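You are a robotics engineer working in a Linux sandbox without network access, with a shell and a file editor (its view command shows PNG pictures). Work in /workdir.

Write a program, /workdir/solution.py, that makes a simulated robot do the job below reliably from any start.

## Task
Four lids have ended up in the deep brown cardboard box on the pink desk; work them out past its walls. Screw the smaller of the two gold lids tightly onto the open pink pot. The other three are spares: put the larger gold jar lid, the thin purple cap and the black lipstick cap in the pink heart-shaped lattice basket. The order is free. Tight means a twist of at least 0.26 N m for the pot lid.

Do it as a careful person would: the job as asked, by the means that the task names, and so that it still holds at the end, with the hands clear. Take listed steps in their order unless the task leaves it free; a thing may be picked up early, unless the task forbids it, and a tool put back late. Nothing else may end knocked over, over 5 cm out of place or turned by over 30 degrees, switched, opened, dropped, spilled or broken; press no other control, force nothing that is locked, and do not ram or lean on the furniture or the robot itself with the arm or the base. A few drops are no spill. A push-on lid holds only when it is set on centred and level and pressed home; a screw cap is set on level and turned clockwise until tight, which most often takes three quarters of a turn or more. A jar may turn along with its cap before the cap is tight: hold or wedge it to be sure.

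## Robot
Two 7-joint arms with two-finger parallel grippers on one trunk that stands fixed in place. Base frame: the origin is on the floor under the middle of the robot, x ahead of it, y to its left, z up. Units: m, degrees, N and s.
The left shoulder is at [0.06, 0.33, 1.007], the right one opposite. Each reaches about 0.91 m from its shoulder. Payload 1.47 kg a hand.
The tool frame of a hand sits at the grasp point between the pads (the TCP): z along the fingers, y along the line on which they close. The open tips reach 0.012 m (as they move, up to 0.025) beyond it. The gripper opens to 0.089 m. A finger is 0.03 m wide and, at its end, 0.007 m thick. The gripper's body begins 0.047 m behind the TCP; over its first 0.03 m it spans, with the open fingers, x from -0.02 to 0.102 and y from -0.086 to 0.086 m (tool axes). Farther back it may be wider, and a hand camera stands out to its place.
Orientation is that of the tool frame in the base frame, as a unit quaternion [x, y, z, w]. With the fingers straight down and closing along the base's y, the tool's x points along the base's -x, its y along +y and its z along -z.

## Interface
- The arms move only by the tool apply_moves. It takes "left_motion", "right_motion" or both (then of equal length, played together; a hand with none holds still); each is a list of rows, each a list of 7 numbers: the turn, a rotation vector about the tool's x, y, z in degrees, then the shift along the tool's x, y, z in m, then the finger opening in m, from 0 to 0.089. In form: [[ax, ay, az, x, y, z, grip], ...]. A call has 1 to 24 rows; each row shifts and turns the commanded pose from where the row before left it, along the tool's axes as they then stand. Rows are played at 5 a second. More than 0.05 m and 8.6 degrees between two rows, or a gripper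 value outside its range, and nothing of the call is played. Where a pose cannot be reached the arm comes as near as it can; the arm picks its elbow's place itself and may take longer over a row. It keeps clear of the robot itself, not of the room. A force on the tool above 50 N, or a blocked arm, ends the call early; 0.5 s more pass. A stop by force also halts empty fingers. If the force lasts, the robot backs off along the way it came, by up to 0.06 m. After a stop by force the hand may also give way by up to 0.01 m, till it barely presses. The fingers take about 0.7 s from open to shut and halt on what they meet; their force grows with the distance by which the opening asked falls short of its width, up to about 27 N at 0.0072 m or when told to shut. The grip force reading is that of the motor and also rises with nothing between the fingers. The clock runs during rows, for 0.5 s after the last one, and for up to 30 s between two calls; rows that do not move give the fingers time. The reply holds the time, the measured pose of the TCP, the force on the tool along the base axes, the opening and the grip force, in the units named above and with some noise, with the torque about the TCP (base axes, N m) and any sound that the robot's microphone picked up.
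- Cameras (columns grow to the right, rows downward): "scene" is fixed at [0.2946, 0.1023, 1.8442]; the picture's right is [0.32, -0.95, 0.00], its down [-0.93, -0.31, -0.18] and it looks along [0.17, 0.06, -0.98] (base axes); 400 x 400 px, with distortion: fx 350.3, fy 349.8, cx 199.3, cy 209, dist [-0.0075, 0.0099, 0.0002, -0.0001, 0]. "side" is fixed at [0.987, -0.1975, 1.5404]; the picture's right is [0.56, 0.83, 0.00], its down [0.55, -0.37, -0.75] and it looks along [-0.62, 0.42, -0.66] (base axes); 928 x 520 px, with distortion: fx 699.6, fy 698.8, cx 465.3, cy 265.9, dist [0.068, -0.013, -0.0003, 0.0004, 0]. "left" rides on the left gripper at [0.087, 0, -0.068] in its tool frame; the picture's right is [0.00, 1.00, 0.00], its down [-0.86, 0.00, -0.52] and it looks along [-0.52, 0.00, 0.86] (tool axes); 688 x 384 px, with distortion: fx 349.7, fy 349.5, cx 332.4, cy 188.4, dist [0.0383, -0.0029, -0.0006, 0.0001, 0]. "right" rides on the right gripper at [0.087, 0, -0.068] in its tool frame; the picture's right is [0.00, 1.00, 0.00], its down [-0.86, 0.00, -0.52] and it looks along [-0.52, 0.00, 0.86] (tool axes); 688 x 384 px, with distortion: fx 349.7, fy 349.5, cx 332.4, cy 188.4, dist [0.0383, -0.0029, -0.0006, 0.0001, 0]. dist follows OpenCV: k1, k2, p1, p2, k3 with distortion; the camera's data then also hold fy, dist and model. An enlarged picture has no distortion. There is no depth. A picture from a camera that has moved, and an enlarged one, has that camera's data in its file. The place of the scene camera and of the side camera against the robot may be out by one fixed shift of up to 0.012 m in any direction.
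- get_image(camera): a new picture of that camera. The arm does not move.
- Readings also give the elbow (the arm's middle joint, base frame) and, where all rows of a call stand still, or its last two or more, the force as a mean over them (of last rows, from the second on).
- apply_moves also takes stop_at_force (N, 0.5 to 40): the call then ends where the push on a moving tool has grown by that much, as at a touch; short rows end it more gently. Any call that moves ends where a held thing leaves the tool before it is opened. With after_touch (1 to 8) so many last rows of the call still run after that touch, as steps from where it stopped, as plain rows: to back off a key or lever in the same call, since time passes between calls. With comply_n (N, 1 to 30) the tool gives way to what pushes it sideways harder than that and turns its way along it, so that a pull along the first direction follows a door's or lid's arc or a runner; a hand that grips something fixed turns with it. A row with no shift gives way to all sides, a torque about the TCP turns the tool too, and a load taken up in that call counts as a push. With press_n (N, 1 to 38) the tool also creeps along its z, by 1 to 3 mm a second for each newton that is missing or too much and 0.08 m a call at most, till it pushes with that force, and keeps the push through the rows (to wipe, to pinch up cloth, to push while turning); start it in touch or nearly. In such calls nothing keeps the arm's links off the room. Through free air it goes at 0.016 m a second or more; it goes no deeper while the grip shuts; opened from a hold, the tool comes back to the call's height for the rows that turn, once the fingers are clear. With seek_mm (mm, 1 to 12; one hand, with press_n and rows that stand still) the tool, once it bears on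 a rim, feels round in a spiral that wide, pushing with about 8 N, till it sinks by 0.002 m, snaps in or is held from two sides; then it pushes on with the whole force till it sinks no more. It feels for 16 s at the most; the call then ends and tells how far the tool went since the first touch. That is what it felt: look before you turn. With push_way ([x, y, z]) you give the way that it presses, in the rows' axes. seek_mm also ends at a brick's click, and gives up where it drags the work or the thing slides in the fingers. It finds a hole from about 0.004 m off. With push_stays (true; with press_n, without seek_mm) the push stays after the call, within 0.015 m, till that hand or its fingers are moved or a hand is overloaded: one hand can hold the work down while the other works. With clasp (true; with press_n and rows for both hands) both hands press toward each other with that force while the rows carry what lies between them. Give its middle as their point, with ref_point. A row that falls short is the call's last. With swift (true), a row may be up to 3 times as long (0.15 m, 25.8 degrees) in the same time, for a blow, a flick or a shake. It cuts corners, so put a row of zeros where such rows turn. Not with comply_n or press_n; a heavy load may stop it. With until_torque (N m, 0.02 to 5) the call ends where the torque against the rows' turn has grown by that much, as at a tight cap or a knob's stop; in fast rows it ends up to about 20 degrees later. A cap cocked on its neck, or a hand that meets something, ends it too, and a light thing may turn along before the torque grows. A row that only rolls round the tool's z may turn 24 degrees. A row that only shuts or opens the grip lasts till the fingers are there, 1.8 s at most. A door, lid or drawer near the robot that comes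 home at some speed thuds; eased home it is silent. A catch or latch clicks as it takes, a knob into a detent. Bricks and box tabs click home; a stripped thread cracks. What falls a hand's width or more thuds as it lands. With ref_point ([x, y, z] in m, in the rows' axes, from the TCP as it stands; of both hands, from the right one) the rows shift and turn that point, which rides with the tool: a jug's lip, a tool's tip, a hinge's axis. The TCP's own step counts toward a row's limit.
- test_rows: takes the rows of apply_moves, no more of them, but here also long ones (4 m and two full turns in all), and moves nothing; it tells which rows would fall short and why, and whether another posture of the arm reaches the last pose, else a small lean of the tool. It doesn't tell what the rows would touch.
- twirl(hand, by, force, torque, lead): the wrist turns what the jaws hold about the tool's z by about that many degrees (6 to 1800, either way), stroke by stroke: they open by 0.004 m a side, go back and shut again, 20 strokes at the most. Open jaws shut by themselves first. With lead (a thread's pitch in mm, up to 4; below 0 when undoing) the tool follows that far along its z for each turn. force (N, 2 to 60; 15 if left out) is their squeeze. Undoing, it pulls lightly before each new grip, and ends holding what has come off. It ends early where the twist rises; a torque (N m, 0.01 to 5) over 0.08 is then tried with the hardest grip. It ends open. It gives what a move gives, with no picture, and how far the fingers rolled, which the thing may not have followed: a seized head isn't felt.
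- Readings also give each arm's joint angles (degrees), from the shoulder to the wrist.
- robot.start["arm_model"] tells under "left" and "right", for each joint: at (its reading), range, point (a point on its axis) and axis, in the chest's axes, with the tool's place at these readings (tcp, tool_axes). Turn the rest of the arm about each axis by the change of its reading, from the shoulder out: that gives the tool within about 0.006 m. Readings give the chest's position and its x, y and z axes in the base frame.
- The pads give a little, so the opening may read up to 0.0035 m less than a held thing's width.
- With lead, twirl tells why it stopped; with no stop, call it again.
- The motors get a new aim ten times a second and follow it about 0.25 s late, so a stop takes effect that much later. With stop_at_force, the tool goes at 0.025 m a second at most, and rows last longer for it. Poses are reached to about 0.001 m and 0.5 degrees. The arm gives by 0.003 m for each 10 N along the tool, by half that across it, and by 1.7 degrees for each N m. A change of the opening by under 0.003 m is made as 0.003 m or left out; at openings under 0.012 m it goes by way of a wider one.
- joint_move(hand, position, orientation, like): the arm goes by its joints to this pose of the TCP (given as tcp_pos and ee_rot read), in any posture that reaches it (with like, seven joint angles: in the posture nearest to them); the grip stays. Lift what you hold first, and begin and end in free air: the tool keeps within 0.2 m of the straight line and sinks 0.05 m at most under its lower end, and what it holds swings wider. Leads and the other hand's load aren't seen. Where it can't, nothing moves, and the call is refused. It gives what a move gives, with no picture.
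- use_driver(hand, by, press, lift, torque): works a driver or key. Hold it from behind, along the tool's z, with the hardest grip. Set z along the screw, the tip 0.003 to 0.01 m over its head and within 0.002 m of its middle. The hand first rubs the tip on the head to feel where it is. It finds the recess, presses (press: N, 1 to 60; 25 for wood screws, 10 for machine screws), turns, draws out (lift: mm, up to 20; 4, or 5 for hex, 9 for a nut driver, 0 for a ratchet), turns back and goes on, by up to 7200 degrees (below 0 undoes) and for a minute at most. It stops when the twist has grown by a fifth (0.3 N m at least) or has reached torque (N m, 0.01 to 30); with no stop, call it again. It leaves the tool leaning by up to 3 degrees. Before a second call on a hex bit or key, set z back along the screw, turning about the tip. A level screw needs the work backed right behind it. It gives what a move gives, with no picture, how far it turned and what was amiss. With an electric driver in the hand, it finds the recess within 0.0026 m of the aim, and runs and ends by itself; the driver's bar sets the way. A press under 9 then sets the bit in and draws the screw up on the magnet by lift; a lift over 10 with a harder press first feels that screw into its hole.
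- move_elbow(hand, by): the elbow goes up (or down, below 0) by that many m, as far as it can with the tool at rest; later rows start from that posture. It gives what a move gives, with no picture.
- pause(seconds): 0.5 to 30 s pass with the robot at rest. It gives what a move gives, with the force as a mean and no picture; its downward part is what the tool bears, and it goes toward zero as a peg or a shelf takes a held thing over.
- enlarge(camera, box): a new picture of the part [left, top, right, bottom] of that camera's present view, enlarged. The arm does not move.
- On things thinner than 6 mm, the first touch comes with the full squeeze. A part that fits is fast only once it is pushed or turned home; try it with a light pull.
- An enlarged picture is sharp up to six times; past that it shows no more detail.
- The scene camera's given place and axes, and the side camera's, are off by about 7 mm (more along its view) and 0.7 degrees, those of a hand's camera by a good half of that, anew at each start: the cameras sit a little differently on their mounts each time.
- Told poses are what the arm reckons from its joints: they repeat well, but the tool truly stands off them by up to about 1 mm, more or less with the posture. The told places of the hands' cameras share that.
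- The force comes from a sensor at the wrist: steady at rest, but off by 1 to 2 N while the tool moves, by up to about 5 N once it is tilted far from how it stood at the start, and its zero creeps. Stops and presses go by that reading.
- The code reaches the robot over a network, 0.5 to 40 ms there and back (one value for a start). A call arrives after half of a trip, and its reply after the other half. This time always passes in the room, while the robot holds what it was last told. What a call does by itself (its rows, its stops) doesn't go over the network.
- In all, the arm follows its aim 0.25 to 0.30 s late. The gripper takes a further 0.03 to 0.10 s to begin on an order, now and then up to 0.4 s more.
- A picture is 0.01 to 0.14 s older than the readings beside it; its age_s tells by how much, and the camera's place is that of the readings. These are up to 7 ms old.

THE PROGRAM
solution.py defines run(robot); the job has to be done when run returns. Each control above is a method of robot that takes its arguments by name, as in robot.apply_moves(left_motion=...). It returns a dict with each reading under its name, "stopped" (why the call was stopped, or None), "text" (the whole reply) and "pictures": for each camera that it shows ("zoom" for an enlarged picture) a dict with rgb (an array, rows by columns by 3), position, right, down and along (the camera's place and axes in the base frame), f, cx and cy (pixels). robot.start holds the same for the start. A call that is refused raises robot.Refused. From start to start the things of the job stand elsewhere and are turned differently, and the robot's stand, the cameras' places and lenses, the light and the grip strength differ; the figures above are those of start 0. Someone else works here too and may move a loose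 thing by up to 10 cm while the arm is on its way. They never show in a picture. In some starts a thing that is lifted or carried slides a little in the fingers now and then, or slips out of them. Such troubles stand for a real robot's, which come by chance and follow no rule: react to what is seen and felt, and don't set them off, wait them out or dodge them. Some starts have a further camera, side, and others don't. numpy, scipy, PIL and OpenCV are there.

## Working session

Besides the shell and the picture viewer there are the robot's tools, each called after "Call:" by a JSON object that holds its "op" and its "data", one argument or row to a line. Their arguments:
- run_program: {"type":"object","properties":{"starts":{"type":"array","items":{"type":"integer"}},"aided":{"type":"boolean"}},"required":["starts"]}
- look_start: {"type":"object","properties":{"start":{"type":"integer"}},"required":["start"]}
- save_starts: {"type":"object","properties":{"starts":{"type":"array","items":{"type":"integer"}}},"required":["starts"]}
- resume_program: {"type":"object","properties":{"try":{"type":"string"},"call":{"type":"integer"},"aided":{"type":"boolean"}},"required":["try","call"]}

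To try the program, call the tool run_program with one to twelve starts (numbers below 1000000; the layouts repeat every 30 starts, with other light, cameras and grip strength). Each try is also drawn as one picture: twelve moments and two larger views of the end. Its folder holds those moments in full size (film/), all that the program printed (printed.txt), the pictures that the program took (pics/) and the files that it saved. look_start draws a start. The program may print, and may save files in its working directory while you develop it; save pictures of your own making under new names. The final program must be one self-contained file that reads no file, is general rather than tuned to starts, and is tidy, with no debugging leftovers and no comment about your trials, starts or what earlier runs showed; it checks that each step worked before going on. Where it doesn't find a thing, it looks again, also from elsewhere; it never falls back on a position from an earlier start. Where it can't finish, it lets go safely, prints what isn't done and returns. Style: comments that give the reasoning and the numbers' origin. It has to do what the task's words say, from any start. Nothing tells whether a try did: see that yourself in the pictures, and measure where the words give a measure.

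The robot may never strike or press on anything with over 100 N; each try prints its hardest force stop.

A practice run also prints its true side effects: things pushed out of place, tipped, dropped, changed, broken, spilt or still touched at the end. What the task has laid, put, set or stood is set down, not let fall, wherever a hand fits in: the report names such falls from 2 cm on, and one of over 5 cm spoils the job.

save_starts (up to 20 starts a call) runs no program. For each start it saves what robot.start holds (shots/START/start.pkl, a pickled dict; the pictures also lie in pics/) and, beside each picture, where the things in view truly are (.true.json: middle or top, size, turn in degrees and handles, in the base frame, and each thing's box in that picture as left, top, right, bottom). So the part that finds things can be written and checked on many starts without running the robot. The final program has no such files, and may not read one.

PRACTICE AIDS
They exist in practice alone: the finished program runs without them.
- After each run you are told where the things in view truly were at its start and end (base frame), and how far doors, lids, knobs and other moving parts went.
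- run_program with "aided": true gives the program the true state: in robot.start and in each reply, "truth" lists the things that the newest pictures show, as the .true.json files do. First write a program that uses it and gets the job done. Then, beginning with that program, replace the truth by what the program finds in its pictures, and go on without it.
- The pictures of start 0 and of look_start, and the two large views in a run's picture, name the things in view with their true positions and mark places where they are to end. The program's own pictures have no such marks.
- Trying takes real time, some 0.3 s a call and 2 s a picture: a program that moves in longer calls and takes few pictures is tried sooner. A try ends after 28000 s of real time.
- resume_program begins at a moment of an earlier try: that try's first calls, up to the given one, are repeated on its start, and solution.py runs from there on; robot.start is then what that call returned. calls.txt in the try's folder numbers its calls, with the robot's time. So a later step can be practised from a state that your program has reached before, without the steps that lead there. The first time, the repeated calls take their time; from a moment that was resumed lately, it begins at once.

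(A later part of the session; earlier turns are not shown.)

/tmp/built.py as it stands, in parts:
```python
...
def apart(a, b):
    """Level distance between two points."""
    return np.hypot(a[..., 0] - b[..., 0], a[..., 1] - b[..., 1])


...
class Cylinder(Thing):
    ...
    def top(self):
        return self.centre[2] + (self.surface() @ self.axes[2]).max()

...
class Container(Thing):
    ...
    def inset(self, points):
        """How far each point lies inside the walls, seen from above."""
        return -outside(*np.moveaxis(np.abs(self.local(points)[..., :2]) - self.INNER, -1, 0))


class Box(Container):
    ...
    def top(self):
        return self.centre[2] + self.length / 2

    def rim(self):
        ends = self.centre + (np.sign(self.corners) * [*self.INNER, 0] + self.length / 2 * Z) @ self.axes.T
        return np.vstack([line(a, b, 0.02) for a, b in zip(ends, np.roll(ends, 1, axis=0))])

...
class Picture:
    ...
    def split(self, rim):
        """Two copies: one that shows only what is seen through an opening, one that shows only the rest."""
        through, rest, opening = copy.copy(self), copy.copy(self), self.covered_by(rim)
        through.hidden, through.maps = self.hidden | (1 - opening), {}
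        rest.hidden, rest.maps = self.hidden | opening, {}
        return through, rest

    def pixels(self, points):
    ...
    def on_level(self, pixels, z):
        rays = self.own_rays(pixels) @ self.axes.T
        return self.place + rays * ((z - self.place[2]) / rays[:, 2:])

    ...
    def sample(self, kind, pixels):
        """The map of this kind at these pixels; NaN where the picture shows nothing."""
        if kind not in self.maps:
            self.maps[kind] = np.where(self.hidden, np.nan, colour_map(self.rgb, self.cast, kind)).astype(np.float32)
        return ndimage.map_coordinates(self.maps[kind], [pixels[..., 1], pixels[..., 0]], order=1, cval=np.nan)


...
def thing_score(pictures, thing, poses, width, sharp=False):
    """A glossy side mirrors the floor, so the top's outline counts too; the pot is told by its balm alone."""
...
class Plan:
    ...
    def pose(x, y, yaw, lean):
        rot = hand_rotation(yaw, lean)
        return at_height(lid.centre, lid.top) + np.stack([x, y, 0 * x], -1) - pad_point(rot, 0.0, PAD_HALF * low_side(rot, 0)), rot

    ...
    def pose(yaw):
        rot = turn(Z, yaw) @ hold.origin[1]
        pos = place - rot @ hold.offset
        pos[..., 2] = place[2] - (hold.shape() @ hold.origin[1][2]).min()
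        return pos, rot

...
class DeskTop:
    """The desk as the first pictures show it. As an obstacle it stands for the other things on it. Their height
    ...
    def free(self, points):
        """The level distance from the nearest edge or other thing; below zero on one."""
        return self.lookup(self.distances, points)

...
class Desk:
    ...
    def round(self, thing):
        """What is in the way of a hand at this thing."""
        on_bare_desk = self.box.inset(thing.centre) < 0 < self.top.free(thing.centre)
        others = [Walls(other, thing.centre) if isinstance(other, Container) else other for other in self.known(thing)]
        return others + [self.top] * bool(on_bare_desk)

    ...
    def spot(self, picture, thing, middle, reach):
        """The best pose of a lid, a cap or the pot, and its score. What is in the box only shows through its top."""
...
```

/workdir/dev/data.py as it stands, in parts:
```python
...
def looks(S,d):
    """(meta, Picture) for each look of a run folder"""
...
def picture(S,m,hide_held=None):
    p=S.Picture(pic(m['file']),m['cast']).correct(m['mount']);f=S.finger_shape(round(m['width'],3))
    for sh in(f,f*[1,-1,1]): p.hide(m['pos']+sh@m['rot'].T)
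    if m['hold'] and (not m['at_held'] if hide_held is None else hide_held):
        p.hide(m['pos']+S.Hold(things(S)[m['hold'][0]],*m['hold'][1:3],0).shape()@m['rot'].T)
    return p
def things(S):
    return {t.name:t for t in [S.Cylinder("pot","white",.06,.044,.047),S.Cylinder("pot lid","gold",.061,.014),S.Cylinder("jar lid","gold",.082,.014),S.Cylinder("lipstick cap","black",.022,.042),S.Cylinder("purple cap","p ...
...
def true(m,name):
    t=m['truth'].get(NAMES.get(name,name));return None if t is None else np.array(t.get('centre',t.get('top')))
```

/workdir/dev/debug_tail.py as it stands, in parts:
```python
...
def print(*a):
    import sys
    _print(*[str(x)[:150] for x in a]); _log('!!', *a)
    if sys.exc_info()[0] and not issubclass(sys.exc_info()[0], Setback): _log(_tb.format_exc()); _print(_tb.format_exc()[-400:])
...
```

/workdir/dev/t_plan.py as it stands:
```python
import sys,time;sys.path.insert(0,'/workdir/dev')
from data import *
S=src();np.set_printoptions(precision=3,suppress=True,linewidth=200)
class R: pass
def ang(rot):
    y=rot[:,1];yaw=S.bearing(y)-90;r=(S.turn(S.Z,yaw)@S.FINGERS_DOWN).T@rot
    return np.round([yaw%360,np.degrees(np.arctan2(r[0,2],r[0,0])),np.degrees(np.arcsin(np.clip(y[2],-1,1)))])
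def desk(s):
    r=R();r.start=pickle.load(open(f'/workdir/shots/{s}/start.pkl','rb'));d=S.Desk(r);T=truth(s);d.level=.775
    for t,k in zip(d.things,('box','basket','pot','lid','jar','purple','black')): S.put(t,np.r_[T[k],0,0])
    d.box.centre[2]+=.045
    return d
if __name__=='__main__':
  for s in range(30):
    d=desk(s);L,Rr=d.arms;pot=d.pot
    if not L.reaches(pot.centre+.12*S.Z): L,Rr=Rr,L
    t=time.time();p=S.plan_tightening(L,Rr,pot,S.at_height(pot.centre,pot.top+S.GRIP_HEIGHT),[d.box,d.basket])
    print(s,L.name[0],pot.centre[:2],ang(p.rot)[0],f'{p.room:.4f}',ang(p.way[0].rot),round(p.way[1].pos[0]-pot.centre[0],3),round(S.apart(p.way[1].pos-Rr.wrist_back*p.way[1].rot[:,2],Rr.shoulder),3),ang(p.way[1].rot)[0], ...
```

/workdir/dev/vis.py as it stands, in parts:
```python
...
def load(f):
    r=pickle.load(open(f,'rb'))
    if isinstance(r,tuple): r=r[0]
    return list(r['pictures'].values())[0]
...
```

```bash
cd /workdir; export OMP_NUM_THREADS=1; time python3 dev/t_see.py '02[12]_start*' 2>&1 | cut -c1-200
```

```text
/021_start0 survey jar 0.72 1 lid 0.80 1 purple 0.99 1 black 0.92 2 pot 0.74 1 cpu 7
   #52 pot lid 0.70 [ 0.6   -0.04   0.785  0.     0.   ] true None err 99 slope 39
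   #55 lipstick cap 0.59 [ 0.819  0.377  0.785 58.125 90.   ] true [0.535 0.02  0.8  ] err 456 slope 26
   #92 lipstick cap 0.59 [ 0.824  0.365  0.786 27.375 90.   ] true [0.535 0.02  0.8  ] err 450 slope 27
   #115 pot lid 0.79 [ 0.602 -0.04   0.786  0.     0.   ] true None err 99 slope 42
   #115 lipstick cap 0.50 [ 0.38   0.265  0.786 93.75  90.   ] true [ 0.549 -0.079  0.79 ] err 384 slope 27
   #118 lipstick cap 0.51 [0.558 0.37  0.796 0.    0.   ] true [ 0.549 -0.079  0.79 ] err 450 slope 11
   #160 lipstick cap 0.52 [  0.661   0.471   0.786 103.875  90.   ] true [ 0.549 -0.079  0.79 ] err 562 slope 24
   #170 lipstick cap 0.64 [ 0.794  0.237  0.786 98.25  90.   ] true [ 0.549 -0.079  0.79 ] err 399 slope 29
   #178 purple cap 0.61 [ 0.522 -0.191  0.804  0.     0.   ] true [0.662 0.352 0.808] err 560 slope 53
   #191 purple cap 0.68 [ 0.374 -0.185  0.784 -5.625 90.   ] true [0.662 0.352 0.808] err 610 slope 59
   #218 purple cap 0.55 [ 0.362 -0.155  0.784 88.875 90.   ] true [0.662 0.352 0.808] err 590 slope 40
lipstick cap err [1.24  2.519 4.002] score [0.566 0.665 0.837]
purple cap err [0.937 1.698 4.42 ] score [0.87  0.898 0.979]
/021_start1 survey jar 0.77 2 lid 0.77 2 purple 0.99 2 black 0.90 2 pot 0.66 2 cpu 6
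   #53 purple cap 0.50 [ 0.643 -0.244  0.782  3.75  90.   ] true [0.575 0.03  0.808] err 284 slope 44
   #66 purple cap 0.61 [ 0.531 -0.244  0.805  0.     0.   ] true [0.575 0.03  0.808] err 277 slope 54
lipstick cap err [0.651 3.277 3.933] score [0.697 0.729 0.857]
purple cap err [1.484 1.882 1.982] score [0.884 0.885 0.886]
021_start10 survey jar 0.81 1 lid 0.82 3 purple 0.99 1 black 0.91 1 pot 0.77 1 cpu 6
   #52 pot lid 0.70 [ 0.75  -0.241  0.785  0.     0.   ] true None err 99 slope 38
   #55 lipstick cap 0.66 [ 0.943  0.04   0.785 95.625 90.   ] true [ 0.685 -0.18   0.8  ] err 340 slope 31
   #94 purple cap 0.85 [ 0.667 -0.115  0.808  0.     0.   ] true [ 0.675 -0.12   0.808] err 10 slope 25
   #94 lipstick cap 0.55 [ 0.557  0.013  0.786  2.625 90.   ] true [ 0.685 -0.18   0.8  ] err 232 slope 8
   #97 purple cap 0.65 [ 0.501 -0.261  0.783 94.5   90.   ] true [ 0.675 -0.12   0.808] err 225 slope 48
   #97 lipstick cap 0.63 [ 0.521  0.006  0.786 15.375 90.   ] true [ 0.685 -0.18   0.8  ] err 248 slope 28
   #111 lipstick cap 0.62 [ 0.557  0.012  0.786  1.875 90.   ] true [ 0.685 -0.18   0.8  ] err 231 slope 9
   #114 purple cap 0.67 [ 0.502 -0.263  0.783 94.125 90.   ] true [ 0.675 -0.12   0.808] err 226 slope 48
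   #114 lipstick cap 0.61 [ 0.522  0.006  0.786 13.875 90.   ] true [ 0.685 -0.18   0.8  ] err 248 slope 28
   #133 jar lid 0.77 [0.643 0.093 0.782 0.    0.   ] true [0.65  0.096 0.808] err 27 slope 17
   #133 purple cap 0.98 [ 0.668 -0.151  0.787 76.5   90.   ] true [ 0.675 -0.12   0.808] err 38 slope 43
   #136 jar lid 0.64 [0.651 0.097 0.782 0.    0.   ] true [0.65  0.096 0.808] err 26 slope 2
   #139 lipstick cap 0.50 [0.529 0.052 0.796 0.    0.   ] true [ 0.685 -0.18   0.8  ] err 280 slope 31
   #142 jar lid 0.64 [0.65  0.097 0.782 0.    0.   ] true [0.65  0.096 0.808] err 26 slope 1
   #173 jar lid 0.66 [0.657 0.108 0.782 0.    0.   ] true [0.65  0.096 0.808] err 29 slope 28
   #173 purple cap 0.87 [  0.68   -0.123   0.787 143.625  90.   ] true [ 0.675 -0.12   0.808] err 22 slope 25
   #196 lipstick cap 0.67 [  0.957   0.159   0.786 168.75   90.   ] true [0.833 0.213 0.8  ] err 136 slope 23
   #201 jar lid 0.74 [0.647 0.118 0.782 0.    0.   ] true [0.65  0.096 0.808] err 34 slope 38
   #201 lipstick cap 0.62 [ 0.624  0.027  0.786  3.    90.   ] true [0.833 0.213 0.8  ] err 280 slope 28
   #204 jar lid 0.53 [0.638 0.156 0.782 0.    0.   ] true [0.65  0.096 0.808] err 67 slope 65
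   #211 jar lid 0.75 [0.646 0.118 0.782 0.    0.   ] true [0.65  0.096 0.808] err 34 slope 38
   #211 lipstick cap 0.62 [  0.623   0.03    0.786 165.75   90.   ] true [0.833 0.213 0.8  ] err 279 slope 28
   #231 jar lid 0.67 [0.657 0.108 0.782 0.    0.   ] true [0.65  0.096 0.808] err 29 slope 29
   #231 lipstick cap 0.56 [  0.612   0.03    0.786 158.625  90.   ] true [0.833 0.213 0.8  ] err 287 slope 16
   #249 jar lid 0.68 [0.657 0.108 0.782 0.    0.   ] true [0.65  0.096 0.808] err 29 slope 29
   #249 lipstick cap 0.57 [  0.613   0.031   0.786 159.     90.   ] true [0.833 0.213 0.8  ] err 286 slope 16
   #286 purple cap 0.50 [ 0.72  -0.404  0.783 73.125 90.   ] true [0.814 0.176 0.808] err 588 slope 51
   #314 jar lid 0.56 [ 0.534 -0.185  0.782  0.     0.   ] true [0.65  0.096 0.808] err 305 slope 28
   #314 purple cap 0.80 [  0.518  -0.366   0.783 109.875  90.   ] true [0.814 0.176 0.808] err 618 slope 41
   #314 lipstick cap 0.50 [ 0.503 -0.227  0.786 77.25  90.   ] true [0.833 0.213 0.8  ] err 550 slope 33
lipstick cap err [0.72  1.547 2.313] score [0.541 0.584 0.752]
purple cap err [1.098 2.761 4.854] score [0.636 0.795 0.935]
021_start20 survey jar 0.79 2 lid 0.80 2 purple 0.99 2 black 0.88 2 pot 0.78 2 cpu 7
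   #53 purple cap 0.53 [  0.469   0.088   0.789 138.75   90.   ] true [0.475 0.08  0.808] err 22 slope 48
   #53 lipstick cap 0.51 [ 0.623  0.068  0.788 92.25  90.   ] true [0.485 0.02  0.8  ] err 146 slope 27
   #66 purple cap 0.61 [ 0.428 -0.2    0.805  0.     0.   ] true [0.475 0.08  0.808] err 284 slope 55
   #151 purple cap 0.66 [  0.303  -0.1     0.783 117.75   90.   ] true [0.475 0.08  0.808] err 250 slope 48
lipstick cap err [1.394 1.949 2.088] score [0.695 0.72  0.819]
purple cap err [2.562 2.594 2.601] score [0.911 0.925 0.977]
021_start25 survey jar 0.75 2 lid 0.77 1 purple 0.99 2 black 0.89 1 pot 0.79 1 cpu 7
   #50 lipstick cap 0.50 [0.531 0.026 0.8   0.    0.   ] true [ 0.535 -0.03   0.8  ] err 56 slope 24
   #53 purple cap 0.57 [ 0.589 -0.242  0.783 -1.5   90.   ] true [0.525 0.03  0.808] err 280 slope 44
   #66 purple cap 0.59 [  0.422  -0.234   0.783 171.375  90.   ] true [0.525 0.03  0.808] err 284 slope 52
   #75 purple cap 0.56 [ 0.44  -0.234  0.783 -5.25  90.   ] true [0.525 0.03  0.808] err 279 slope 51
   #92 jar lid 0.53 [ 0.404 -0.038  0.782  0.     0.   ] true [0.595 0.02  0.786] err 199 slope 30
   #92 purple cap 0.55 [ 0.353 -0.179  0.804  0.     0.   ] true [0.525 0.03  0.808] err 271 slope 50
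lipstick cap err [1.621 1.801 1.847] score [0.727 0.744 0.811]
purple cap err [2.289 2.336 2.348] score [0.88  0.88  0.883]
/021_start9 survey jar 0.76 2 lid 0.78 3 purple 0.99 2 black 0.89 2 pot 0.77 3 cpu 6
   #53 purple cap 0.56 [ 0.539 -0.193  0.781  1.875 90.   ] true [0.475 0.08  0.808] err 282 slope 43
   #66 purple cap 0.62 [ 0.432 -0.184  0.805  0.     0.   ] true [0.475 0.08  0.808] err 268 slope 51
   #75 purple cap 0.59 [ 0.364 -0.185  0.783 -7.125 90.   ] true [0.475 0.08  0.808] err 289 slope 46
   #92 purple cap 0.54 [ 0.41  -0.191  0.783  6.375 90.   ] true [0.475 0.08  0.808] err 280 slope 42
lipstick cap err [1.529 1.964 2.073] score [0.698 0.719 0.806]
purple cap err [0.972 1.286 1.364] score [0.986 0.986 0.988]
022_start10 survey jar 0.82 1 lid 0.81 2 purple 0.99 1 black 0.91 1 pot 0.77 1 cpu 7
   #52 pot lid 0.75 [ 0.75  -0.242  0.785  0.     0.   ] true None err 99 slope 39
   #52 purple cap 0.81 [ 0.657 -0.143  0.786 51.75  90.   ] true [ 0.675 -0.12   0.808] err 36 slope 35
   #55 lipstick cap 0.69 [ 0.962  0.181  0.785 18.    90.   ] true [ 0.685 -0.18   0.8  ] err 456 slope 25
   #63 pot lid 0.85 [ 0.753 -0.244  0.785  0.     0.   ] true [ 0.75  -0.24   0.786] err 5 slope 46
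   #93 lipstick cap 0.53 [ 0.557  0.006  0.786  4.125 90.   ] true [ 0.685 -0.18   0.8  ] err 226 slope 9
   #171 lipstick cap 0.55 [  0.601   0.034   0.786 141.375  90.   ] true [0.269 0.169 0.014] err 851 slope 16
   #174 pot lid 0.56 [ 0.557 -0.034  0.796  0.     0.   ] true None err 99 slope 37
   #174 purple cap 0.80 [  0.684  -0.169   0.787 106.125  90.   ] true [ 0.675 -0.12   0.808] err 54 slope 49
   #177 lipstick cap 0.52 [ 0.539  0.001  0.786 84.75  90.   ] true [0.269 0.169 0.014] err 835 slope 3
   #182 lipstick cap 0.50 [ 0.685 -0.129  0.8    0.     0.   ] true [0.269 0.169 0.014] err 938 slope 10
   #187 lipstick cap 0.79 [ 0.946  0.036  0.786 97.5   90.   ] true [0.269 0.169 0.014] err 1035 slope 27
   #190 pot lid 0.72 [ 0.75  -0.241  0.786  0.     0.   ] true None err 99 slope 39
   #190 lipstick cap 0.75 [ 0.945  0.042  0.786 99.    90.   ] true [0.269 0.169 0.014] err 1034 slope 15
   #198 lipstick cap 0.67 [ 0.992 -0.009  0.786 11.625 90.   ] true [0.269 0.169 0.014] err 1073 slope 31
   #201 lipstick cap 0.58 [  0.622   0.031   0.786 163.125  90.   ] true [0.269 0.169 0.014] err 860 slope 29
   #222 lipstick cap 0.70 [ 0.937  0.15   0.786 89.25  90.   ] true [0.269 0.169 0.014] err 1021 slope 31
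   #225 pot lid 0.70 [ 0.754 -0.241  0.786  0.     0.   ] true None err 99 slope 49
   #225 lipstick cap 0.82 [ 0.946  0.035  0.786 97.5   90.   ] true [0.269 0.169 0.014] err 1035 slope 28
   #228 pot lid 0.79 [ 0.75  -0.241  0.786  0.     0.   ] true None err 99 slope 45
   #228 lipstick cap 0.53 [ 0.595  0.049  0.786 95.625 90.   ] true [0.269 0.169 0.014] err 847 slope 20
   #239 lipstick cap 0.53 [ 0.825 -0.225  0.786 91.125 90.   ] true [0.269 0.169 0.014] err 1030 slope 9
   #245 lipstick cap 0.60 [ 0.623  0.027  0.786  1.875 90.   ] true [0.269 0.169 0.014] err 861 slope 27
   #265 lipstick cap 0.56 [ 0.62   0.03   0.786  2.25  90.   ] true [0.269 0.169 0.014] err 859 slope 18
   #287 lipstick cap 0.78 [ 0.966  0.175  0.786 39.    90.   ] true [0.269 0.169 0.014] err 1040 slope 23
   #295 purple cap 0.56 [ 0.729 -0.394  0.783 -1.875 90.   ] true [0.834 0.188 0.808] err 592 slope 42
   #308 jar lid 0.54 [ 0.57  -0.357  0.782  0.     0.   ] true [ 0.565 -0.049  0.782] err 308 slope 55
   #308 purple cap 0.59 [ 0.515 -0.324  0.783 93.75  90.   ] true [0.834 0.188 0.808] err 604 slope 57
   #336 purple cap 0.68 [  0.518  -0.365   0.783 108.75   90.   ] true [0.834 0.188 0.808] err 638 slope 42
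lipstick cap err [0.778 1.301 2.025] score [0.748 0.758 0.824]
purple cap err [0.774 1.845 3.297] score [0.597 0.855 0.946]
022_start13 survey jar 0.77 1 lid 0.78 1 purple 0.99 1 black 0.89 2 pot 0.73 1 cpu 6
   #53 pot lid 0.68 [ 0.6   -0.09   0.785  0.     0.   ] true None err 99 slope 39
   #56 lipstick cap 0.71 [ 0.78   0.377  0.785 62.25  90.   ] true [ 0.535 -0.03   0.8  ] err 476 slope 22
   #75 purple cap 0.73 [0.533 0.028 0.809 0.    0.   ] true [0.525 0.03  0.808] err 8 slope 28
   #75 lipstick cap 0.56 [ 0.679 -0.064  0.787 89.625 90.   ] true [ 0.535 -0.03   0.8  ] err 148 slope 22
   #124 lipstick cap 0.69 [ 0.794  0.324  0.786 27.75  90.   ] true [ 0.535 -0.03   0.8  ] err 439 slope 23
   #155 pot lid 0.77 [ 0.6   -0.09   0.786  0.     0.   ] true None err 99 slope 34
   #155 lipstick cap 0.52 [ 0.55   0.234  0.786 88.875 90.   ] true [0.584 0.388 0.796] err 158 slope 21
   #158 lipstick cap 0.52 [  0.553   0.22    0.786 104.25   90.   ] true [0.584 0.388 0.796] err 171 slope 20
   #164 lipstick cap 0.65 [  0.531   0.183   0.786 -12.375  90.   ] true [0.584 0.388 0.796] err 212 slope 29
   #169 lipstick cap 0.54 [  0.533   0.184   0.786 -12.375  90.   ] true [0.584 0.388 0.796] err 210 slope 29
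   #201 lipstick cap 0.67 [ 0.486  0.178  0.786 -7.5   90.   ] true [0.584 0.388 0.796] err 232 slope 21
   #214 pot lid 0.76 [ 0.631 -0.     0.786  0.     0.   ] true None err 99 slope 26
   #217 lipstick cap 0.52 [ 0.555  0.265  0.786 74.25  90.   ] true [0.584 0.388 0.796] err 127 slope 18
   #220 pot lid 0.74 [ 0.631 -0.     0.786  0.     0.   ] true None err 99 slope 27
   #223 pot lid 0.74 [ 0.631 -0.     0.786  0.     0.   ] true None err 99 slope 27
   #234 pot lid 0.78 [ 0.631 -0.     0.786  0.     0.   ] true None err 99 slope 25
   #247 pot lid 0.71 [0.638 0.005 0.786 0.    0.   ] true None err 99 slope 28
   #250 pot lid 0.78 [0.638 0.006 0.786 0.    0.   ] true None err 99 slope 25
   #265 pot lid 0.76 [0.638 0.006 0.787 0.    0.   ] true None err 99 slope 28
   #265 lipstick cap 0.59 [0.577 0.177 0.801 0.    0.   ] true [0.584 0.388 0.796] err 211 slope 2
   #268 lipstick cap 0.70 [  0.553   0.235   0.787 109.125  90.   ] true [0.584 0.388 0.796] err 157 slope 35
   #278 pot lid 0.77 [ 0.659 -0.054  0.787  0.     0.   ] true None err 99 slope 29
   #278 lipstick cap 0.65 [  0.535   0.192   0.791 -13.875  90.   ] true [0.584 0.388 0.796] err 202 slope 19
   #284 lipstick cap 0.53 [0.602 0.114 0.801 0.    0.   ] true [0.584 0.388 0.796] err 275 slope 4
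   #297 lipstick cap 0.70 [ 0.537  0.193  0.787  5.625 90.   ] true [0.584 0.388 0.796] err 201 slope 28
   #303 lipstick cap 0.56 [ 0.547  0.195  0.787  4.125 90.   ] true [0.584 0.388 0.796] err 197 slope 30
   #306 lipstick cap 0.56 [ 0.628  0.065  0.791 32.625 90.   ] true [0.584 0.388 0.796] err 326 slope 21
   #383 lipstick cap 0.75 [ 0.803  0.324  0.787 24.    90.   ] true [0.584 0.388 0.796] err 229 slope 20
   #386 purple cap 0.51 [ 0.591 -0.242  0.784  5.25  90.   ] true [ 0.836 -0.007  0.015] err 840 slope 43
   #386 lipstick cap 0.54 [ 0.645 -0.253  0.791 90.375 90.   ] true [0.584 0.388 0.796] err 643 slope 43
   #396 lipstick cap 0.71 [ 0.856  0.138  0.787  6.375 90.   ] true [0.584 0.388 0.796] err 370 slope 33
   #404 pot lid 0.56 [ 0.506 -0.066  0.783  0.     0.   ] true None err 99 slope 24
   #418 lipstick cap 0.50 [ 0.776  0.362  0.787  6.75  90.   ] true [0.584 0.388 0.796] err 194 slope 15
   #421 lipstick cap 0.77 [ 0.795  0.192  0.787 97.125 90.   ] true [0.584 0.388 0.796] err 288 slope 3
   #424 pot lid 0.65 [0.696 0.208 0.783 0.    0.   ] true None err 99 slope 15
   #424 lipstick cap 0.54 [ 0.665 -0.251  0.791 88.875 90.   ] true [0.584 0.388 0.796] err 644 slope 45
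   #445 lipstick cap 0.59 [ 0.772 -0.25   0.805 -6.375 90.   ] true [0.584 0.388 0.796] err 665 slope 15
   #456 lipstick cap 0.74 [ 0.801  0.325  0.787 19.875 90.   ] true [0.584 0.388 0.796] err 227 slope 20
   #459 pot lid 0.52 [0.758 0.172 0.783 0.    0.   ] true None err 99 slope 16
   #459 lipstick cap 0.56 [ 0.646 -0.251  0.791 90.    90.   ] true [0.584 0.388 0.796] err 642 slope 43
   #464 pot lid 0.55 [0.697 0.211 0.783 0.    0.   ] true None err 99 slope 13
   #469 purple cap 0.51 [ 0.529 -0.247  0.805  0.     0.   ] true [ 0.836 -0.007  0.015] err 881 slope 39
   #469 lipstick cap 0.71 [ 0.847  0.138  0.787  5.25  90.   ] true [0.584 0.388 0.796] err 363 slope 33
   #477 pot lid 0.55 [ 0.506 -0.062  0.783  0.     0.   ] true None err 99 slope 24
   #495 lipstick cap 0.58 [ 0.555  0.384  0.787  0.    90.   ] true [0.584 0.388 0.796] err 31 slope 25
   #498 pot lid 0.51 [0.751 0.261 0.783 0.    0.   ] true None err 99 slope 13
   #498 lipstick cap 0.77 [ 0.795  0.192  0.787 97.875 90.   ] true [0.584 0.388 0.796] err 288 slope 3
   #504 lipstick cap 0.72 [ 0.795  0.193  0.787 97.5   90.   ] true [0.584 0.388 0.796] err 287 slope 15
   #509 pot lid 0.70 [0.601 0.202 0.783 0.    0.   ] true None err 99 slope 21
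   #509 purple cap 0.50 [ 0.439 -0.236  0.784 -3.    90.   ] true [ 0.836 -0.007  0.015] err 895 slope 50
   #509 lipstick cap 0.52 [ 0.666 -0.25   0.791 89.625 90.   ] true [0.584 0.388 0.796] err 643 slope 45
   #515 pot lid 0.54 [0.659 0.339 0.801 0.    0.   ] true None err 99 slope 27
   #515 lipstick cap 0.58 [  0.584   0.393   0.787 104.25   90.   ] true [0.584 0.388 0.796] err 11 slope 32
lipstick cap err [0.499 0.82  1.606] score [0.588 0.655 0.732]
purple cap err [0.76  1.5   2.562] score [0.947 0.961 0.974]
/022_start3 survey jar 0.78 3 lid 0.76 3 purple 0.99 3 black 0.90 3 pot 0.76 3 cpu 6
   #53 pot lid 0.66 [ 0.548 -0.041  0.784  0.     0.   ] true None err 99 slope 39
   #53 lipstick cap 0.68 [ 0.744  0.241  0.784 97.5   90.   ] true [0.485 0.02  0.8  ] err 341 slope 16
   #56 lipstick cap 0.71 [ 0.727  0.424  0.784 63.    90.   ] true [0.485 0.02  0.8  ] err 472 slope 22
   #75 lipstick cap 0.58 [ 0.628 -0.006  0.785 89.25  90.   ] true [0.485 0.02  0.8  ] err 146 slope 19
   #87 pot lid 0.72 [ 0.548 -0.04   0.785  0.     0.   ] true None err 99 slope 33
   #179 pot lid 0.77 [ 0.548 -0.04   0.785  0.     0.   ] true None err 99 slope 29
   #205 lipstick cap 0.53 [0.504 0.083 0.799 0.    0.   ] true [0.498 0.092 0.79 ] err 14 slope 20
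   #211 lipstick cap 0.57 [0.506 0.078 0.799 0.    0.   ] true [0.498 0.092 0.79 ] err 18 slope 18
   #217 lipstick cap 0.58 [0.506 0.077 0.799 0.    0.   ] true [0.498 0.092 0.79 ] err 19 slope 18
   #227 lipstick cap 0.78 [  0.521   0.087   0.803 168.75   90.   ] true [0.523 0.089 0.79 ] err 13 slope 2
   #230 lipstick cap 0.54 [0.53  0.074 0.799 0.    0.   ] true [0.523 0.089 0.79 ] err 19 slope 19
   #236 lipstick cap 0.72 [  0.528   0.086   0.789 150.375  90.   ] true [0.523 0.089 0.79 ] err 6 slope 24
   #252 purple cap 0.92 [0.51  0.067 0.808 0.    0.   ] true [0.513 0.071 0.808] err 5 slope 34
   #262 purple cap 0.92 [0.546 0.064 0.822 0.    0.   ] true [0.547 0.064 0.808] err 14 slope 4
   #311 purple cap 0.91 [  0.544   0.102   0.786 132.75   90.   ] true [0.544 0.105 0.817] err 31 slope 1
   #311 lipstick cap 0.53 [  0.575   0.075   0.789 154.875  90.   ] true [0.578 0.08  0.79 ] err 6 slope 7
   #314 purple cap 0.93 [  0.54    0.106   0.786 130.5    90.   ] true [0.544 0.105 0.817] err 31 slope 1
   #314 lipstick cap 0.55 [ 0.584  0.079  0.789 -3.    90.   ] true [0.578 0.08  0.79 ] err 7 slope 10
   #317 purple cap 0.93 [  0.54    0.107   0.786 131.25   90.   ] true [0.544 0.105 0.817] err 31 slope 1
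   #317 lipstick cap 0.61 [  0.461   0.229   0.785 -10.875  90.   ] true [0.578 0.08  0.79 ] err 190 slope 24
   #320 purple cap 0.94 [  0.54    0.106   0.786 131.625  90.   ] true [0.544 0.105 0.817] err 31 slope 1
   #320 lipstick cap 0.59 [ 0.43   0.228  0.785 19.125 90.   ] true [0.578 0.08  0.79 ] err 209 slope 27
   #323 purple cap 0.94 [  0.541   0.106   0.786 131.25   90.   ] true [0.544 0.105 0.817] err 31 slope 1
   #323 lipstick cap 0.59 [ 0.459  0.227  0.785  0.    90.   ] true [0.578 0.08  0.79 ] err 189 slope 24
   #328 purple cap 0.85 [  0.541   0.119   0.786 122.25   90.   ] true [0.544 0.105 0.817] err 34 slope 32
   #331 purple cap 0.87 [  0.56    0.096   0.786 149.625  90.   ] true [0.544 0.105 0.817] err 36 slope 49
   #331 lipstick cap 0.52 [  0.569   0.081   0.789 154.125  90.   ] true [0.578 0.08  0.79 ] err 9 slope 47
   #341 purple cap 0.86 [  0.573   0.088   0.787 153.     90.   ] true [0.544 0.106 0.817] err 45 slope 24
   #354 purple cap 0.86 [  0.539   0.125   0.787 122.25   90.   ] true [0.544 0.106 0.817] err 35 slope 31
lipstick cap err [2.174 3.719 4.379] score [0.536 0.719 0.792]
purple cap err [1.804 2.968 4.537] score [0.764 0.851 0.927]
/022_start7 survey jar 0.75 1 lid 0.78 1 purple 0.99 1 black 0.91 2 pot 0.77 1 cpu 6
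   #53 lipstick cap 0.71 [ 0.794  0.244  0.785 97.5   90.   ] true [0.535 0.02  0.8  ] err 343 slope 15
   #56 lipstick cap 0.64 [0.77  0.423 0.795 0.    0.   ] true [0.535 0.02  0.8  ] err 466 slope 20
   #75 lipstick cap 0.57 [ 0.679 -0.009  0.786 90.75  90.   ] true [0.535 0.02  0.8  ] err 147 slope 22
   #159 pot lid 0.77 [ 0.599 -0.039  0.786  0.     0.   ] true None err 99 slope 36
   #162 lipstick cap 0.63 [  0.497   0.23    0.786 170.625  90.   ] true [0.576 0.296 0.786] err 102 slope 24
   #165 pot lid 0.63 [ 0.599 -0.038  0.786  0.     0.   ] true None err 99 slope 46
   #168 lipstick cap 0.67 [ 0.53   0.231  0.786  1.875 90.   ] true [0.576 0.296 0.786] err 80 slope 28
   #171 lipstick cap 0.62 [ 0.474  0.229  0.786  6.75  90.   ] true [0.576 0.296 0.786] err 123 slope 30
   #174 lipstick cap 0.78 [ 0.795  0.237  0.786 97.5   90.   ] true [0.576 0.296 0.786] err 227 slope 27
   #177 pot lid 0.70 [ 0.6   -0.038  0.786  0.     0.   ] true None err 99 slope 39
   #177 lipstick cap 0.71 [ 0.794  0.244  0.786 96.75  90.   ] true [0.576 0.296 0.786] err 224 slope 15
   #183 lipstick cap 0.67 [ 0.813  0.19   0.786  6.75  90.   ] true [0.576 0.296 0.786] err 260 slope 28
   #186 lipstick cap 0.66 [  0.508   0.231   0.786 166.125  90.   ] true [0.576 0.296 0.786] err 94 slope 28
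   #189 purple cap 0.98 [ 0.511  0.063  0.787 51.375 90.   ] true [0.525 0.08  0.808] err 30 slope 37
   #192 lipstick cap 0.70 [ 0.549  0.245  0.786 70.5   90.   ] true [0.576 0.296 0.786] err 58 slope 23
   #203 lipstick cap 0.71 [ 0.548  0.245  0.786 69.375 90.   ] true [0.576 0.296 0.786] err 58 slope 24
   #209 lipstick cap 0.58 [0.541 0.216 0.796 0.    0.   ] true [0.576 0.296 0.786] err 88 slope 32
   #212 lipstick cap 0.54 [ 0.498  0.136  0.79  26.25  90.   ] true [0.576 0.296 0.786] err 177 slope 16
   #218 lipstick cap 0.62 [ 0.475  0.229  0.786  4.875 90.   ] true [0.576 0.296 0.786] err 122 slope 30
   #221 lipstick cap 0.78 [ 0.795  0.238  0.786 97.5   90.   ] true [0.576 0.296 0.786] err 226 slope 27
   #224 pot lid 0.69 [ 0.599 -0.038  0.786  0.     0.   ] true None err 99 slope 40
   #224 lipstick cap 0.70 [ 0.794  0.244  0.786 97.5   90.   ] true [0.576 0.296 0.786] err 224 slope 15
   #227 pot lid 0.66 [ 0.6   -0.039  0.786  0.     0.   ] true None err 99 slope 42
   #230 lipstick cap 0.70 [ 0.812  0.19   0.786  6.75  90.   ] true [0.576 0.296 0.786] err 259 slope 28
   #233 lipstick cap 0.70 [ 0.514  0.232  0.786 -1.5   90.   ] true [0.576 0.296 0.786] err 89 slope 28
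   #236 pot lid 0.55 [ 0.601 -0.028  0.786  0.     0.   ] true [ 0.6   -0.04   0.786] err 12 slope 44
   #236 lipstick cap 0.59 [ 0.542  0.235  0.786 33.    90.   ] true [0.576 0.296 0.786] err 70 slope 27
   #246 lipstick cap 0.74 [ 0.548  0.245  0.786 72.375 90.   ] true [0.576 0.296 0.786] err 58 slope 23
   #252 lipstick cap 0.66 [ 0.548  0.244  0.786 66.75  90.   ] true [0.576 0.296 0.786] err 59 slope 21
   #265 lipstick cap 0.65 [ 0.533  0.233  0.786  4.5   90.   ] true [0.576 0.296 0.786] err 77 slope 19
   #276 lipstick cap 0.64 [ 0.547  0.244  0.786 71.25  90.   ] true [0.576 0.296 0.786] err 59 slope 20
   #282 lipstick cap 0.65 [ 0.533  0.233  0.786  4.5   90.   ] true [0.576 0.296 0.786] err 77 slope 19
   #285 purple cap 0.68 [ 0.479  0.078  0.787 49.875 90.   ] true [0.485 0.08  0.808] err 22 slope 34
   #301 lipstick cap 0.67 [ 0.529  0.232  0.786 15.75  90.   ] true [0.576 0.296 0.786] err 79 slope 24
   #304 lipstick cap 0.59 [ 0.499  0.231  0.786  2.625 90.   ] true [0.576 0.296 0.786] err 101 slope 18
   #315 lipstick cap 0.66 [  0.53    0.233   0.786 -13.5    90.   ] true [0.576 0.296 0.786] err 78 slope 25
   #318 lipstick cap 0.60 [ 0.529  0.232  0.786  6.375 90.   ] true [0.576 0.296 0.786] err 79 slope 15
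   #321 lipstick cap 0.67 [ 0.53   0.235  0.786  1.875 90.   ] true [0.576 0.296 0.786] err 76 slope 25
   #324 lipstick cap 0.66 [ 0.525  0.233  0.786 -9.75  90.   ] true [0.576 0.296 0.786] err 82 slope 27
   #341 lipstick cap 0.61 [  0.374   0.143   0.823 119.25   90.   ] true [0.576 0.296 0.786] err 257 slope 37
   #364 lipstick cap 0.51 [ 0.494 -0.126  0.786  5.625 90.   ] true [0.576 0.296 0.786] err 430 slope 24
   #367 purple cap 0.56 [ 0.58  -0.195  0.805  0.     0.   ] true [0.661 0.415 0.808] err 616 slope 47
   #380 purple cap 0.64 [ 0.454 -0.195  0.805  0.     0.   ] true [0.661 0.415 0.808] err 644 slope 54
   #393 lipstick cap 0.63 [ 0.525  0.232  0.786  4.125 90.   ] true [0.576 0.296 0.786] err 82 slope 26
   #396 lipstick cap 0.58 [ 0.538  0.229  0.786  4.875 90.   ] true [0.576 0.296 0.786] err 77 slope 23
lipstick cap err [1.035 1.418 1.523] score [0.742 0.79  0.845]
purple cap err [1.061 1.394 2.599] score [0.774 0.895 0.987]
real	3m2.951s
user	4m44.767s
sys	0m24.301s
```

```bash
cd /workdir; cat dev/pm.py; cat > /tmp/v.py <<'E'
import sys;sys.path.insert(0,'/workdir/dev')
from t_plan import *
items=[('022_start13',421,[.795,.192,.786]),('022_start7',246,[.548,.245,.786]),('022_start10',225,[.946,.035,.786]),('022_start13',297,[.537,.193,.787]),('022_start7',75,[.679,-.009,.786]),('022_start10',245,[.623,.027,.786])]
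ims=[]
for r,n,c in items:
    m=[m for m in looks(S,'/workdir/runs/'+r) if m['n']==n][0];p=picture(S,m);im=p.rgb[:,:,::-1].copy()
    cv2.circle(im,tuple(p.pixels(np.array(c)).round().astype(int).tolist()),35,(0,255,0),1)
    t=true(m,'lipstick cap')
    if t is not None: cv2.circle(im,tuple(p.pixels(t).round().astype(int).tolist()),25,(255,0,0),1)
    ims.append(im)
cv2.imwrite('/workdir/dev/m.png',np.vstack([np.hstack(ims[k:k+2]) for k in (0,2,4)]))
E
python3 /tmp/v.py
```

```text
import sys,glob,re,cv2,numpy as np,os
# pm.py RUN START n1 n2 ... : montage of the pictures of these calls
def files(d):
    out={}
    calls=[(int(m[1]),m[2]) for m in re.finditer(r'#(\d+) image (\w+)',open(d+'/log.txt').read())]
    for cam in set(c for _,c in calls):
        fs=sorted([f for f in glob.glob(f'{d}/pics/*_{cam}.png') if not os.path.basename(f).startswith('000')],key=lambda f:int(os.path.basename(f).split('_')[0]))
        out.update(zip([n for n,c in calls if c==cam],fs))
    return out
if __name__=='__main__':
    d=glob.glob(f'/workdir/runs/{int(sys.argv[1]):03d}_start{sys.argv[2]}')[0];F=files(d);ims=[]
    for n in map(int,sys.argv[3:]):
        n=min(k for k in F if k>=n);im=cv2.resize(cv2.imread(F[n]),(688,384));cv2.putText(im,str(n),(5,20),0,.7,(0,255,0),2);ims.append(im)
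    if len(ims)%2 and len(ims)>1: ims.append(0*ims[0])
    cv2.imwrite('/workdir/dev/m.png',ims[0] if len(ims)==1 else np.vstack([np.hstack(ims[i:i+2]) for i in range(0,len(ims),2)]))
```

View /workdir/dev/m.png

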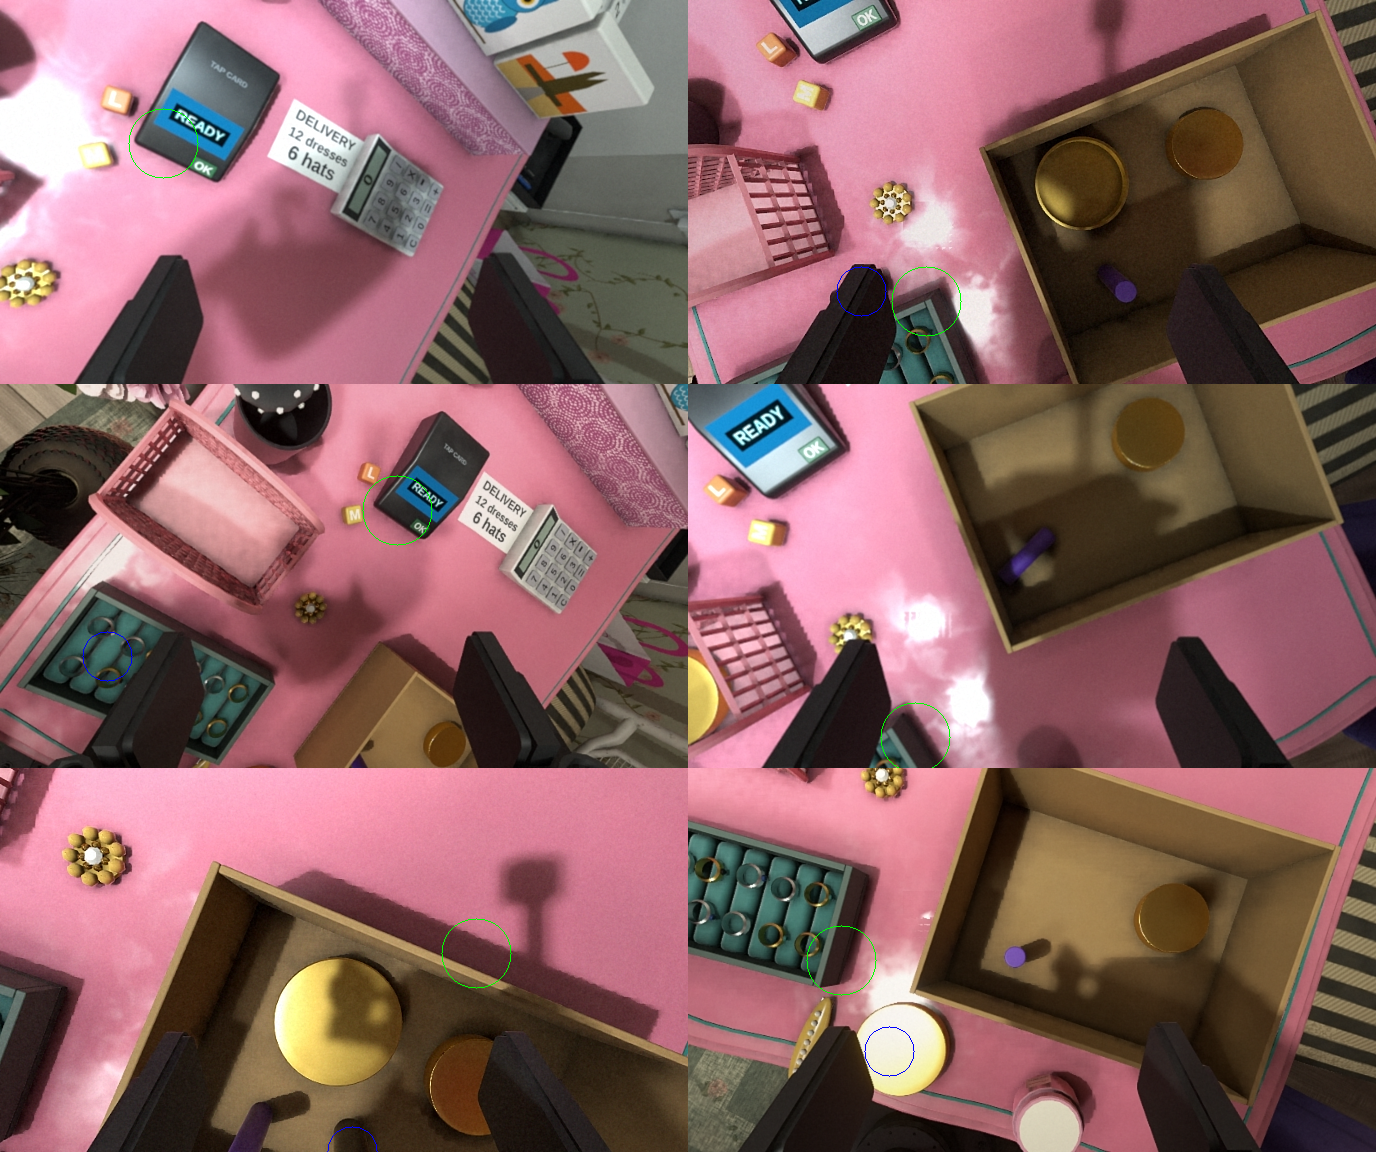

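```bash
cd /workdir; export OMP_NUM_THREADS=1; cat > dev/t_decoy.py <<'E'
import sys,time;sys.path.insert(0,'/workdir/dev')
from t_plan import *
from multiprocessing import Pool
def one(dd):
    s=int(dd.split('start')[-1]);L=looks(S,dd);d=desk(s%30);later={m['arm']:m for m in L};out=[]
    first=[m for m in L if not np.any(m['mount'])];rest=[m for m in L if np.any(m['mount']) and m['file']]
    views=[picture(S,dict(m,mount=later[m['arm']]['mount'],cast=later[m['arm']]['cast'])) for m in first]
    d.box.centre,d.box.axes=rest[0]['things']['box'];d.level=rest[0]['level']
    for t in d.things[1:]: t.centre=t.axes=None
    d.top=S.DeskTop(views,d.box);d.first_views=[];outs=[v.split(d.box.rim())[1] for v in views]
    for m in rest:
        p=picture(S,m);d.level=m['level'];d.lid_on_pot=m['lid_on_pot']
        for t in d.things: t.centre,t.axes=m['things'][t.name]
        mid=p.on_level([p.middle],d.level)[0]
        for t in (d.jar_lid,d.pot_lid,*d.caps):
            if m['hold'] and m['hold'][0]==t.name: continue
            keep=t.axes;t.axes=None;pose,score=d.spot(p,t,mid,.3);t.axes=keep;c=true(m,t.name)
            if score>.5 and d.box.inset(pose[:3])<0:
                old=np.array([S.thing_score([v],t,pose[None],.003)[0] for v in outs])
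                shown=np.array([np.isfinite(v.sample('green',v.pixels(pose[None,:3])))[0] for v in outs])
                out.append(dict(run=dd[-11:],n=m['n'],name=t.name,score=score,pose=pose,err=99 if c is None else np.linalg.norm(pose[:3]-c)*1e3,free=float(d.top.free(pose[:3])),old=old[shown],
                  slope=np.degrees(np.arctan2(S.apart(p.place,pose),p.place[2]-pose[2])),inset=float(d.box.inset(pose[:3])),bi=float(d.basket.inset(pose[:3])) if d.basket.axes is not None else -1))
    return out
if __name__=='__main__':
    D=[d for a in sys.argv[1:] for d in sorted(glob.glob('/workdir/runs/'+a))]
    with Pool(2) as P: R=sum(P.map(one,D,1),[])
    pickle.dump(R,open('/tmp/decoy.pkl','wb'))
E
time python3 dev/t_decoy.py '02[12]_start*'; python3 - <<'E'
import pickle,numpy as np
np.set_printoptions(precision=2,suppress=True,linewidth=200)
R=pickle.load(open('/tmp/decoy.pkl','rb'))
for name in ('lipstick cap','purple cap','jar lid','pot lid'):
  for good in (True,False):
    r=[x for x in R if x['name']==name and (x['err']<35)==good and x['slope']<33]
    if not r: continue
    mx=np.array([x['old'].max() if len(x['old']) else 0 for x in r]);fr=np.array([x['free'] for x in r])*1e3
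    print(name,good,len(r),'score',np.percentile([x['score'] for x in r],[0,10,50,90,100]),'oldmax',np.percentile(mx,[0,10,25,50,90,100]),'free',np.percentile(fr,[0,10,50,75,90,100]))
for x in R:
    if x['name']=='lipstick cap' and x['err']>35 and x['slope']<33 and (not len(x['old']) or x['old'].max()<.3): print(x['run'],x['n'],round(x['score'],2),x['pose'][:2],round(x['free'],3),round(x['slope']),x['old'].max() if len(x['old']) else None,round(x['inset'],3))
E
```

```text
lipstick cap True 12 score [0.58 0.58 0.83 0.9  0.95] oldmax [ 0.    0.   -0.   -0.    0.02  0.03] free [ 4.84 22.58 25.04 25.75 52.68 58.09]
lipstick cap False 92 score [0.5  0.52 0.63 0.74 0.82] oldmax [-0.02  0.    0.    0.33  0.67  0.68] free [-13.22  -1.36  15.6   23.55  35.14 182.73]
purple cap True 7 score [0.78 0.82 0.88 0.92 0.93] oldmax [0.01 0.01 0.01 0.01 0.06 0.1 ] free [44.41 44.43 54.86 69.85 80.19 94.83]
jar lid True 32 score [0.51 0.64 0.91 0.98 0.98] oldmax [0.01 0.02 0.02 0.03 0.04 0.07] free [-55.   -48.11  59.25  60.16  70.38  75.01]
jar lid False 2 score [0.53 0.53 0.54 0.56 0.56] oldmax [0.06 0.07 0.09 0.11 0.15 0.16] free [29.35 30.95 37.33 41.32 43.71 45.3 ]
pot lid True 9 score [0.64 0.68 0.92 0.95 0.96] oldmax [0.08 0.11 0.14 0.16 0.23 0.26] free [17.33 21.8  36.77 49.54 53.68 69.23]
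pot lid False 9 score [0.51 0.52 0.55 0.71 0.77] oldmax [-0.   -0.    0.    0.    0.02  0.06] free [ 22.71  27.39  38.19 147.08 155.47 186.86]
/021_start0 55 0.59 [0.82 0.38] 0.019 26 -0.0 -0.291
/021_start0 92 0.59 [0.82 0.36] 0.03 27 -0.0 -0.283
/021_start0 115 0.5 [0.38 0.27] 0.02 27 0.29432163453682236 -0.166
/021_start0 118 0.51 [0.56 0.37] 0.008 11 -0.0 -0.234
/021_start0 160 0.52 [0.66 0.47] 0.025 24 -0.017683418587259456 -0.334
/021_start0 170 0.64 [0.79 0.24] 0.031 29 0.0 -0.17
021_start10 55 0.66 [0.94 0.04] 0.016 31 0.0 -0.172
021_start10 94 0.55 [0.56 0.01] 0.012 8 0.21390136138245633 -0.109
021_start10 97 0.63 [0.52 0.01] 0.016 28 0.26906193027785713 -0.133
021_start10 111 0.62 [0.56 0.01] 0.013 9 0.2792944400524982 -0.108
021_start10 139 0.5 [0.53 0.05] 0.011 31 0.16654090106247244 -0.157
021_start10 196 0.67 [0.96 0.16] 0.048 23 0.05350151677480991 -0.269
021_start20 53 0.51 [0.62 0.07] 0.163 27 0.28663666495349166 -0.017
022_start10 55 0.69 [0.96 0.18] 0.042 25 0.0011713625318218734 -0.291
022_start10 93 0.53 [0.56 0.01] 0.019 9 0.2554928745368785 -0.105
022_start10 177 0.52 [0.54 0.  ] 0.024 3 0.19755893674928407 -0.115
022_start10 187 0.79 [0.95 0.04] 0.02 27 0.0 -0.171
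022_start10 190 0.75 [0.94 0.04] 0.023 15 0.0 -0.174
022_start10 222 0.7 [0.94 0.15] 0.056 31 0.13020426159634174 -0.251
022_start10 225 0.82 [0.95 0.04] 0.02 28 0.0 -0.171
022_start10 239 0.53 [ 0.83 -0.23] 0.165 9 None -0.019
022_start10 287 0.78 [0.97 0.17] 0.035 23 -0.01844389563291587 -0.287
022_start13 56 0.71 [0.78 0.38] 0.008 22 None -0.317
022_start13 75 0.56 [ 0.68 -0.06] 0.176 22 0.2122234892997109 -0.022
022_start13 124 0.69 [0.79 0.32] 0.023 23 0.07952674107217812 -0.275
022_start13 217 0.52 [0.56 0.26] 0.005 18 0.1861305395492025 -0.079
022_start13 278 0.65 [0.54 0.19] -0.012 19 0.09650022984305137 -0.002
022_start13 297 0.7 [0.54 0.19] -0.013 28 0.09857194064412365 -0.066
022_start13 303 0.56 [0.55 0.19] -0.007 30 0.05131453959487238 -0.127
022_start13 383 0.75 [0.8  0.32] 0.018 20 0.07399567624023325 -0.418
022_start13 418 0.5 [0.78 0.36] 0.023 15 0.037894518655842944 -0.454
022_start13 421 0.77 [0.8  0.19] -0.0 3 0.0 -0.287
022_start13 456 0.74 [0.8  0.32] 0.018 20 0.052555373320983804 -0.419
022_start13 498 0.77 [0.8  0.19] -0.001 3 0.0 -0.287
022_start13 504 0.72 [0.79 0.19] 0.001 15 0.0 -0.288
/022_start3 53 0.68 [0.74 0.24] 0.03 16 0.0 -0.175
/022_start3 56 0.71 [0.73 0.42] 0.012 22 None -0.314
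/022_start3 75 0.58 [ 0.63 -0.01] 0.183 19 0.19016309560952938 -0.024
/022_start7 53 0.71 [0.79 0.24] 0.031 15 0.0 -0.176
/022_start7 56 0.64 [0.77 0.42] 0.009 20 None -0.308
/022_start7 75 0.57 [ 0.68 -0.01] 0.181 22 0.21206471440421337 -0.023
/022_start7 174 0.78 [0.79 0.24] 0.031 27 0.0 -0.171
/022_start7 177 0.71 [0.79 0.24] 0.031 15 0.0 -0.175
/022_start7 221 0.78 [0.79 0.24] 0.031 27 0.0 -0.172
/022_start7 224 0.7 [0.79 0.24] 0.031 15 0.0 -0.175
/022_start7 364 0.51 [ 0.49 -0.13] 0.073 24 0.015190505583351561 -0.033
real	2m37.019s
user	3m59.569s
sys	0m23.711s
```

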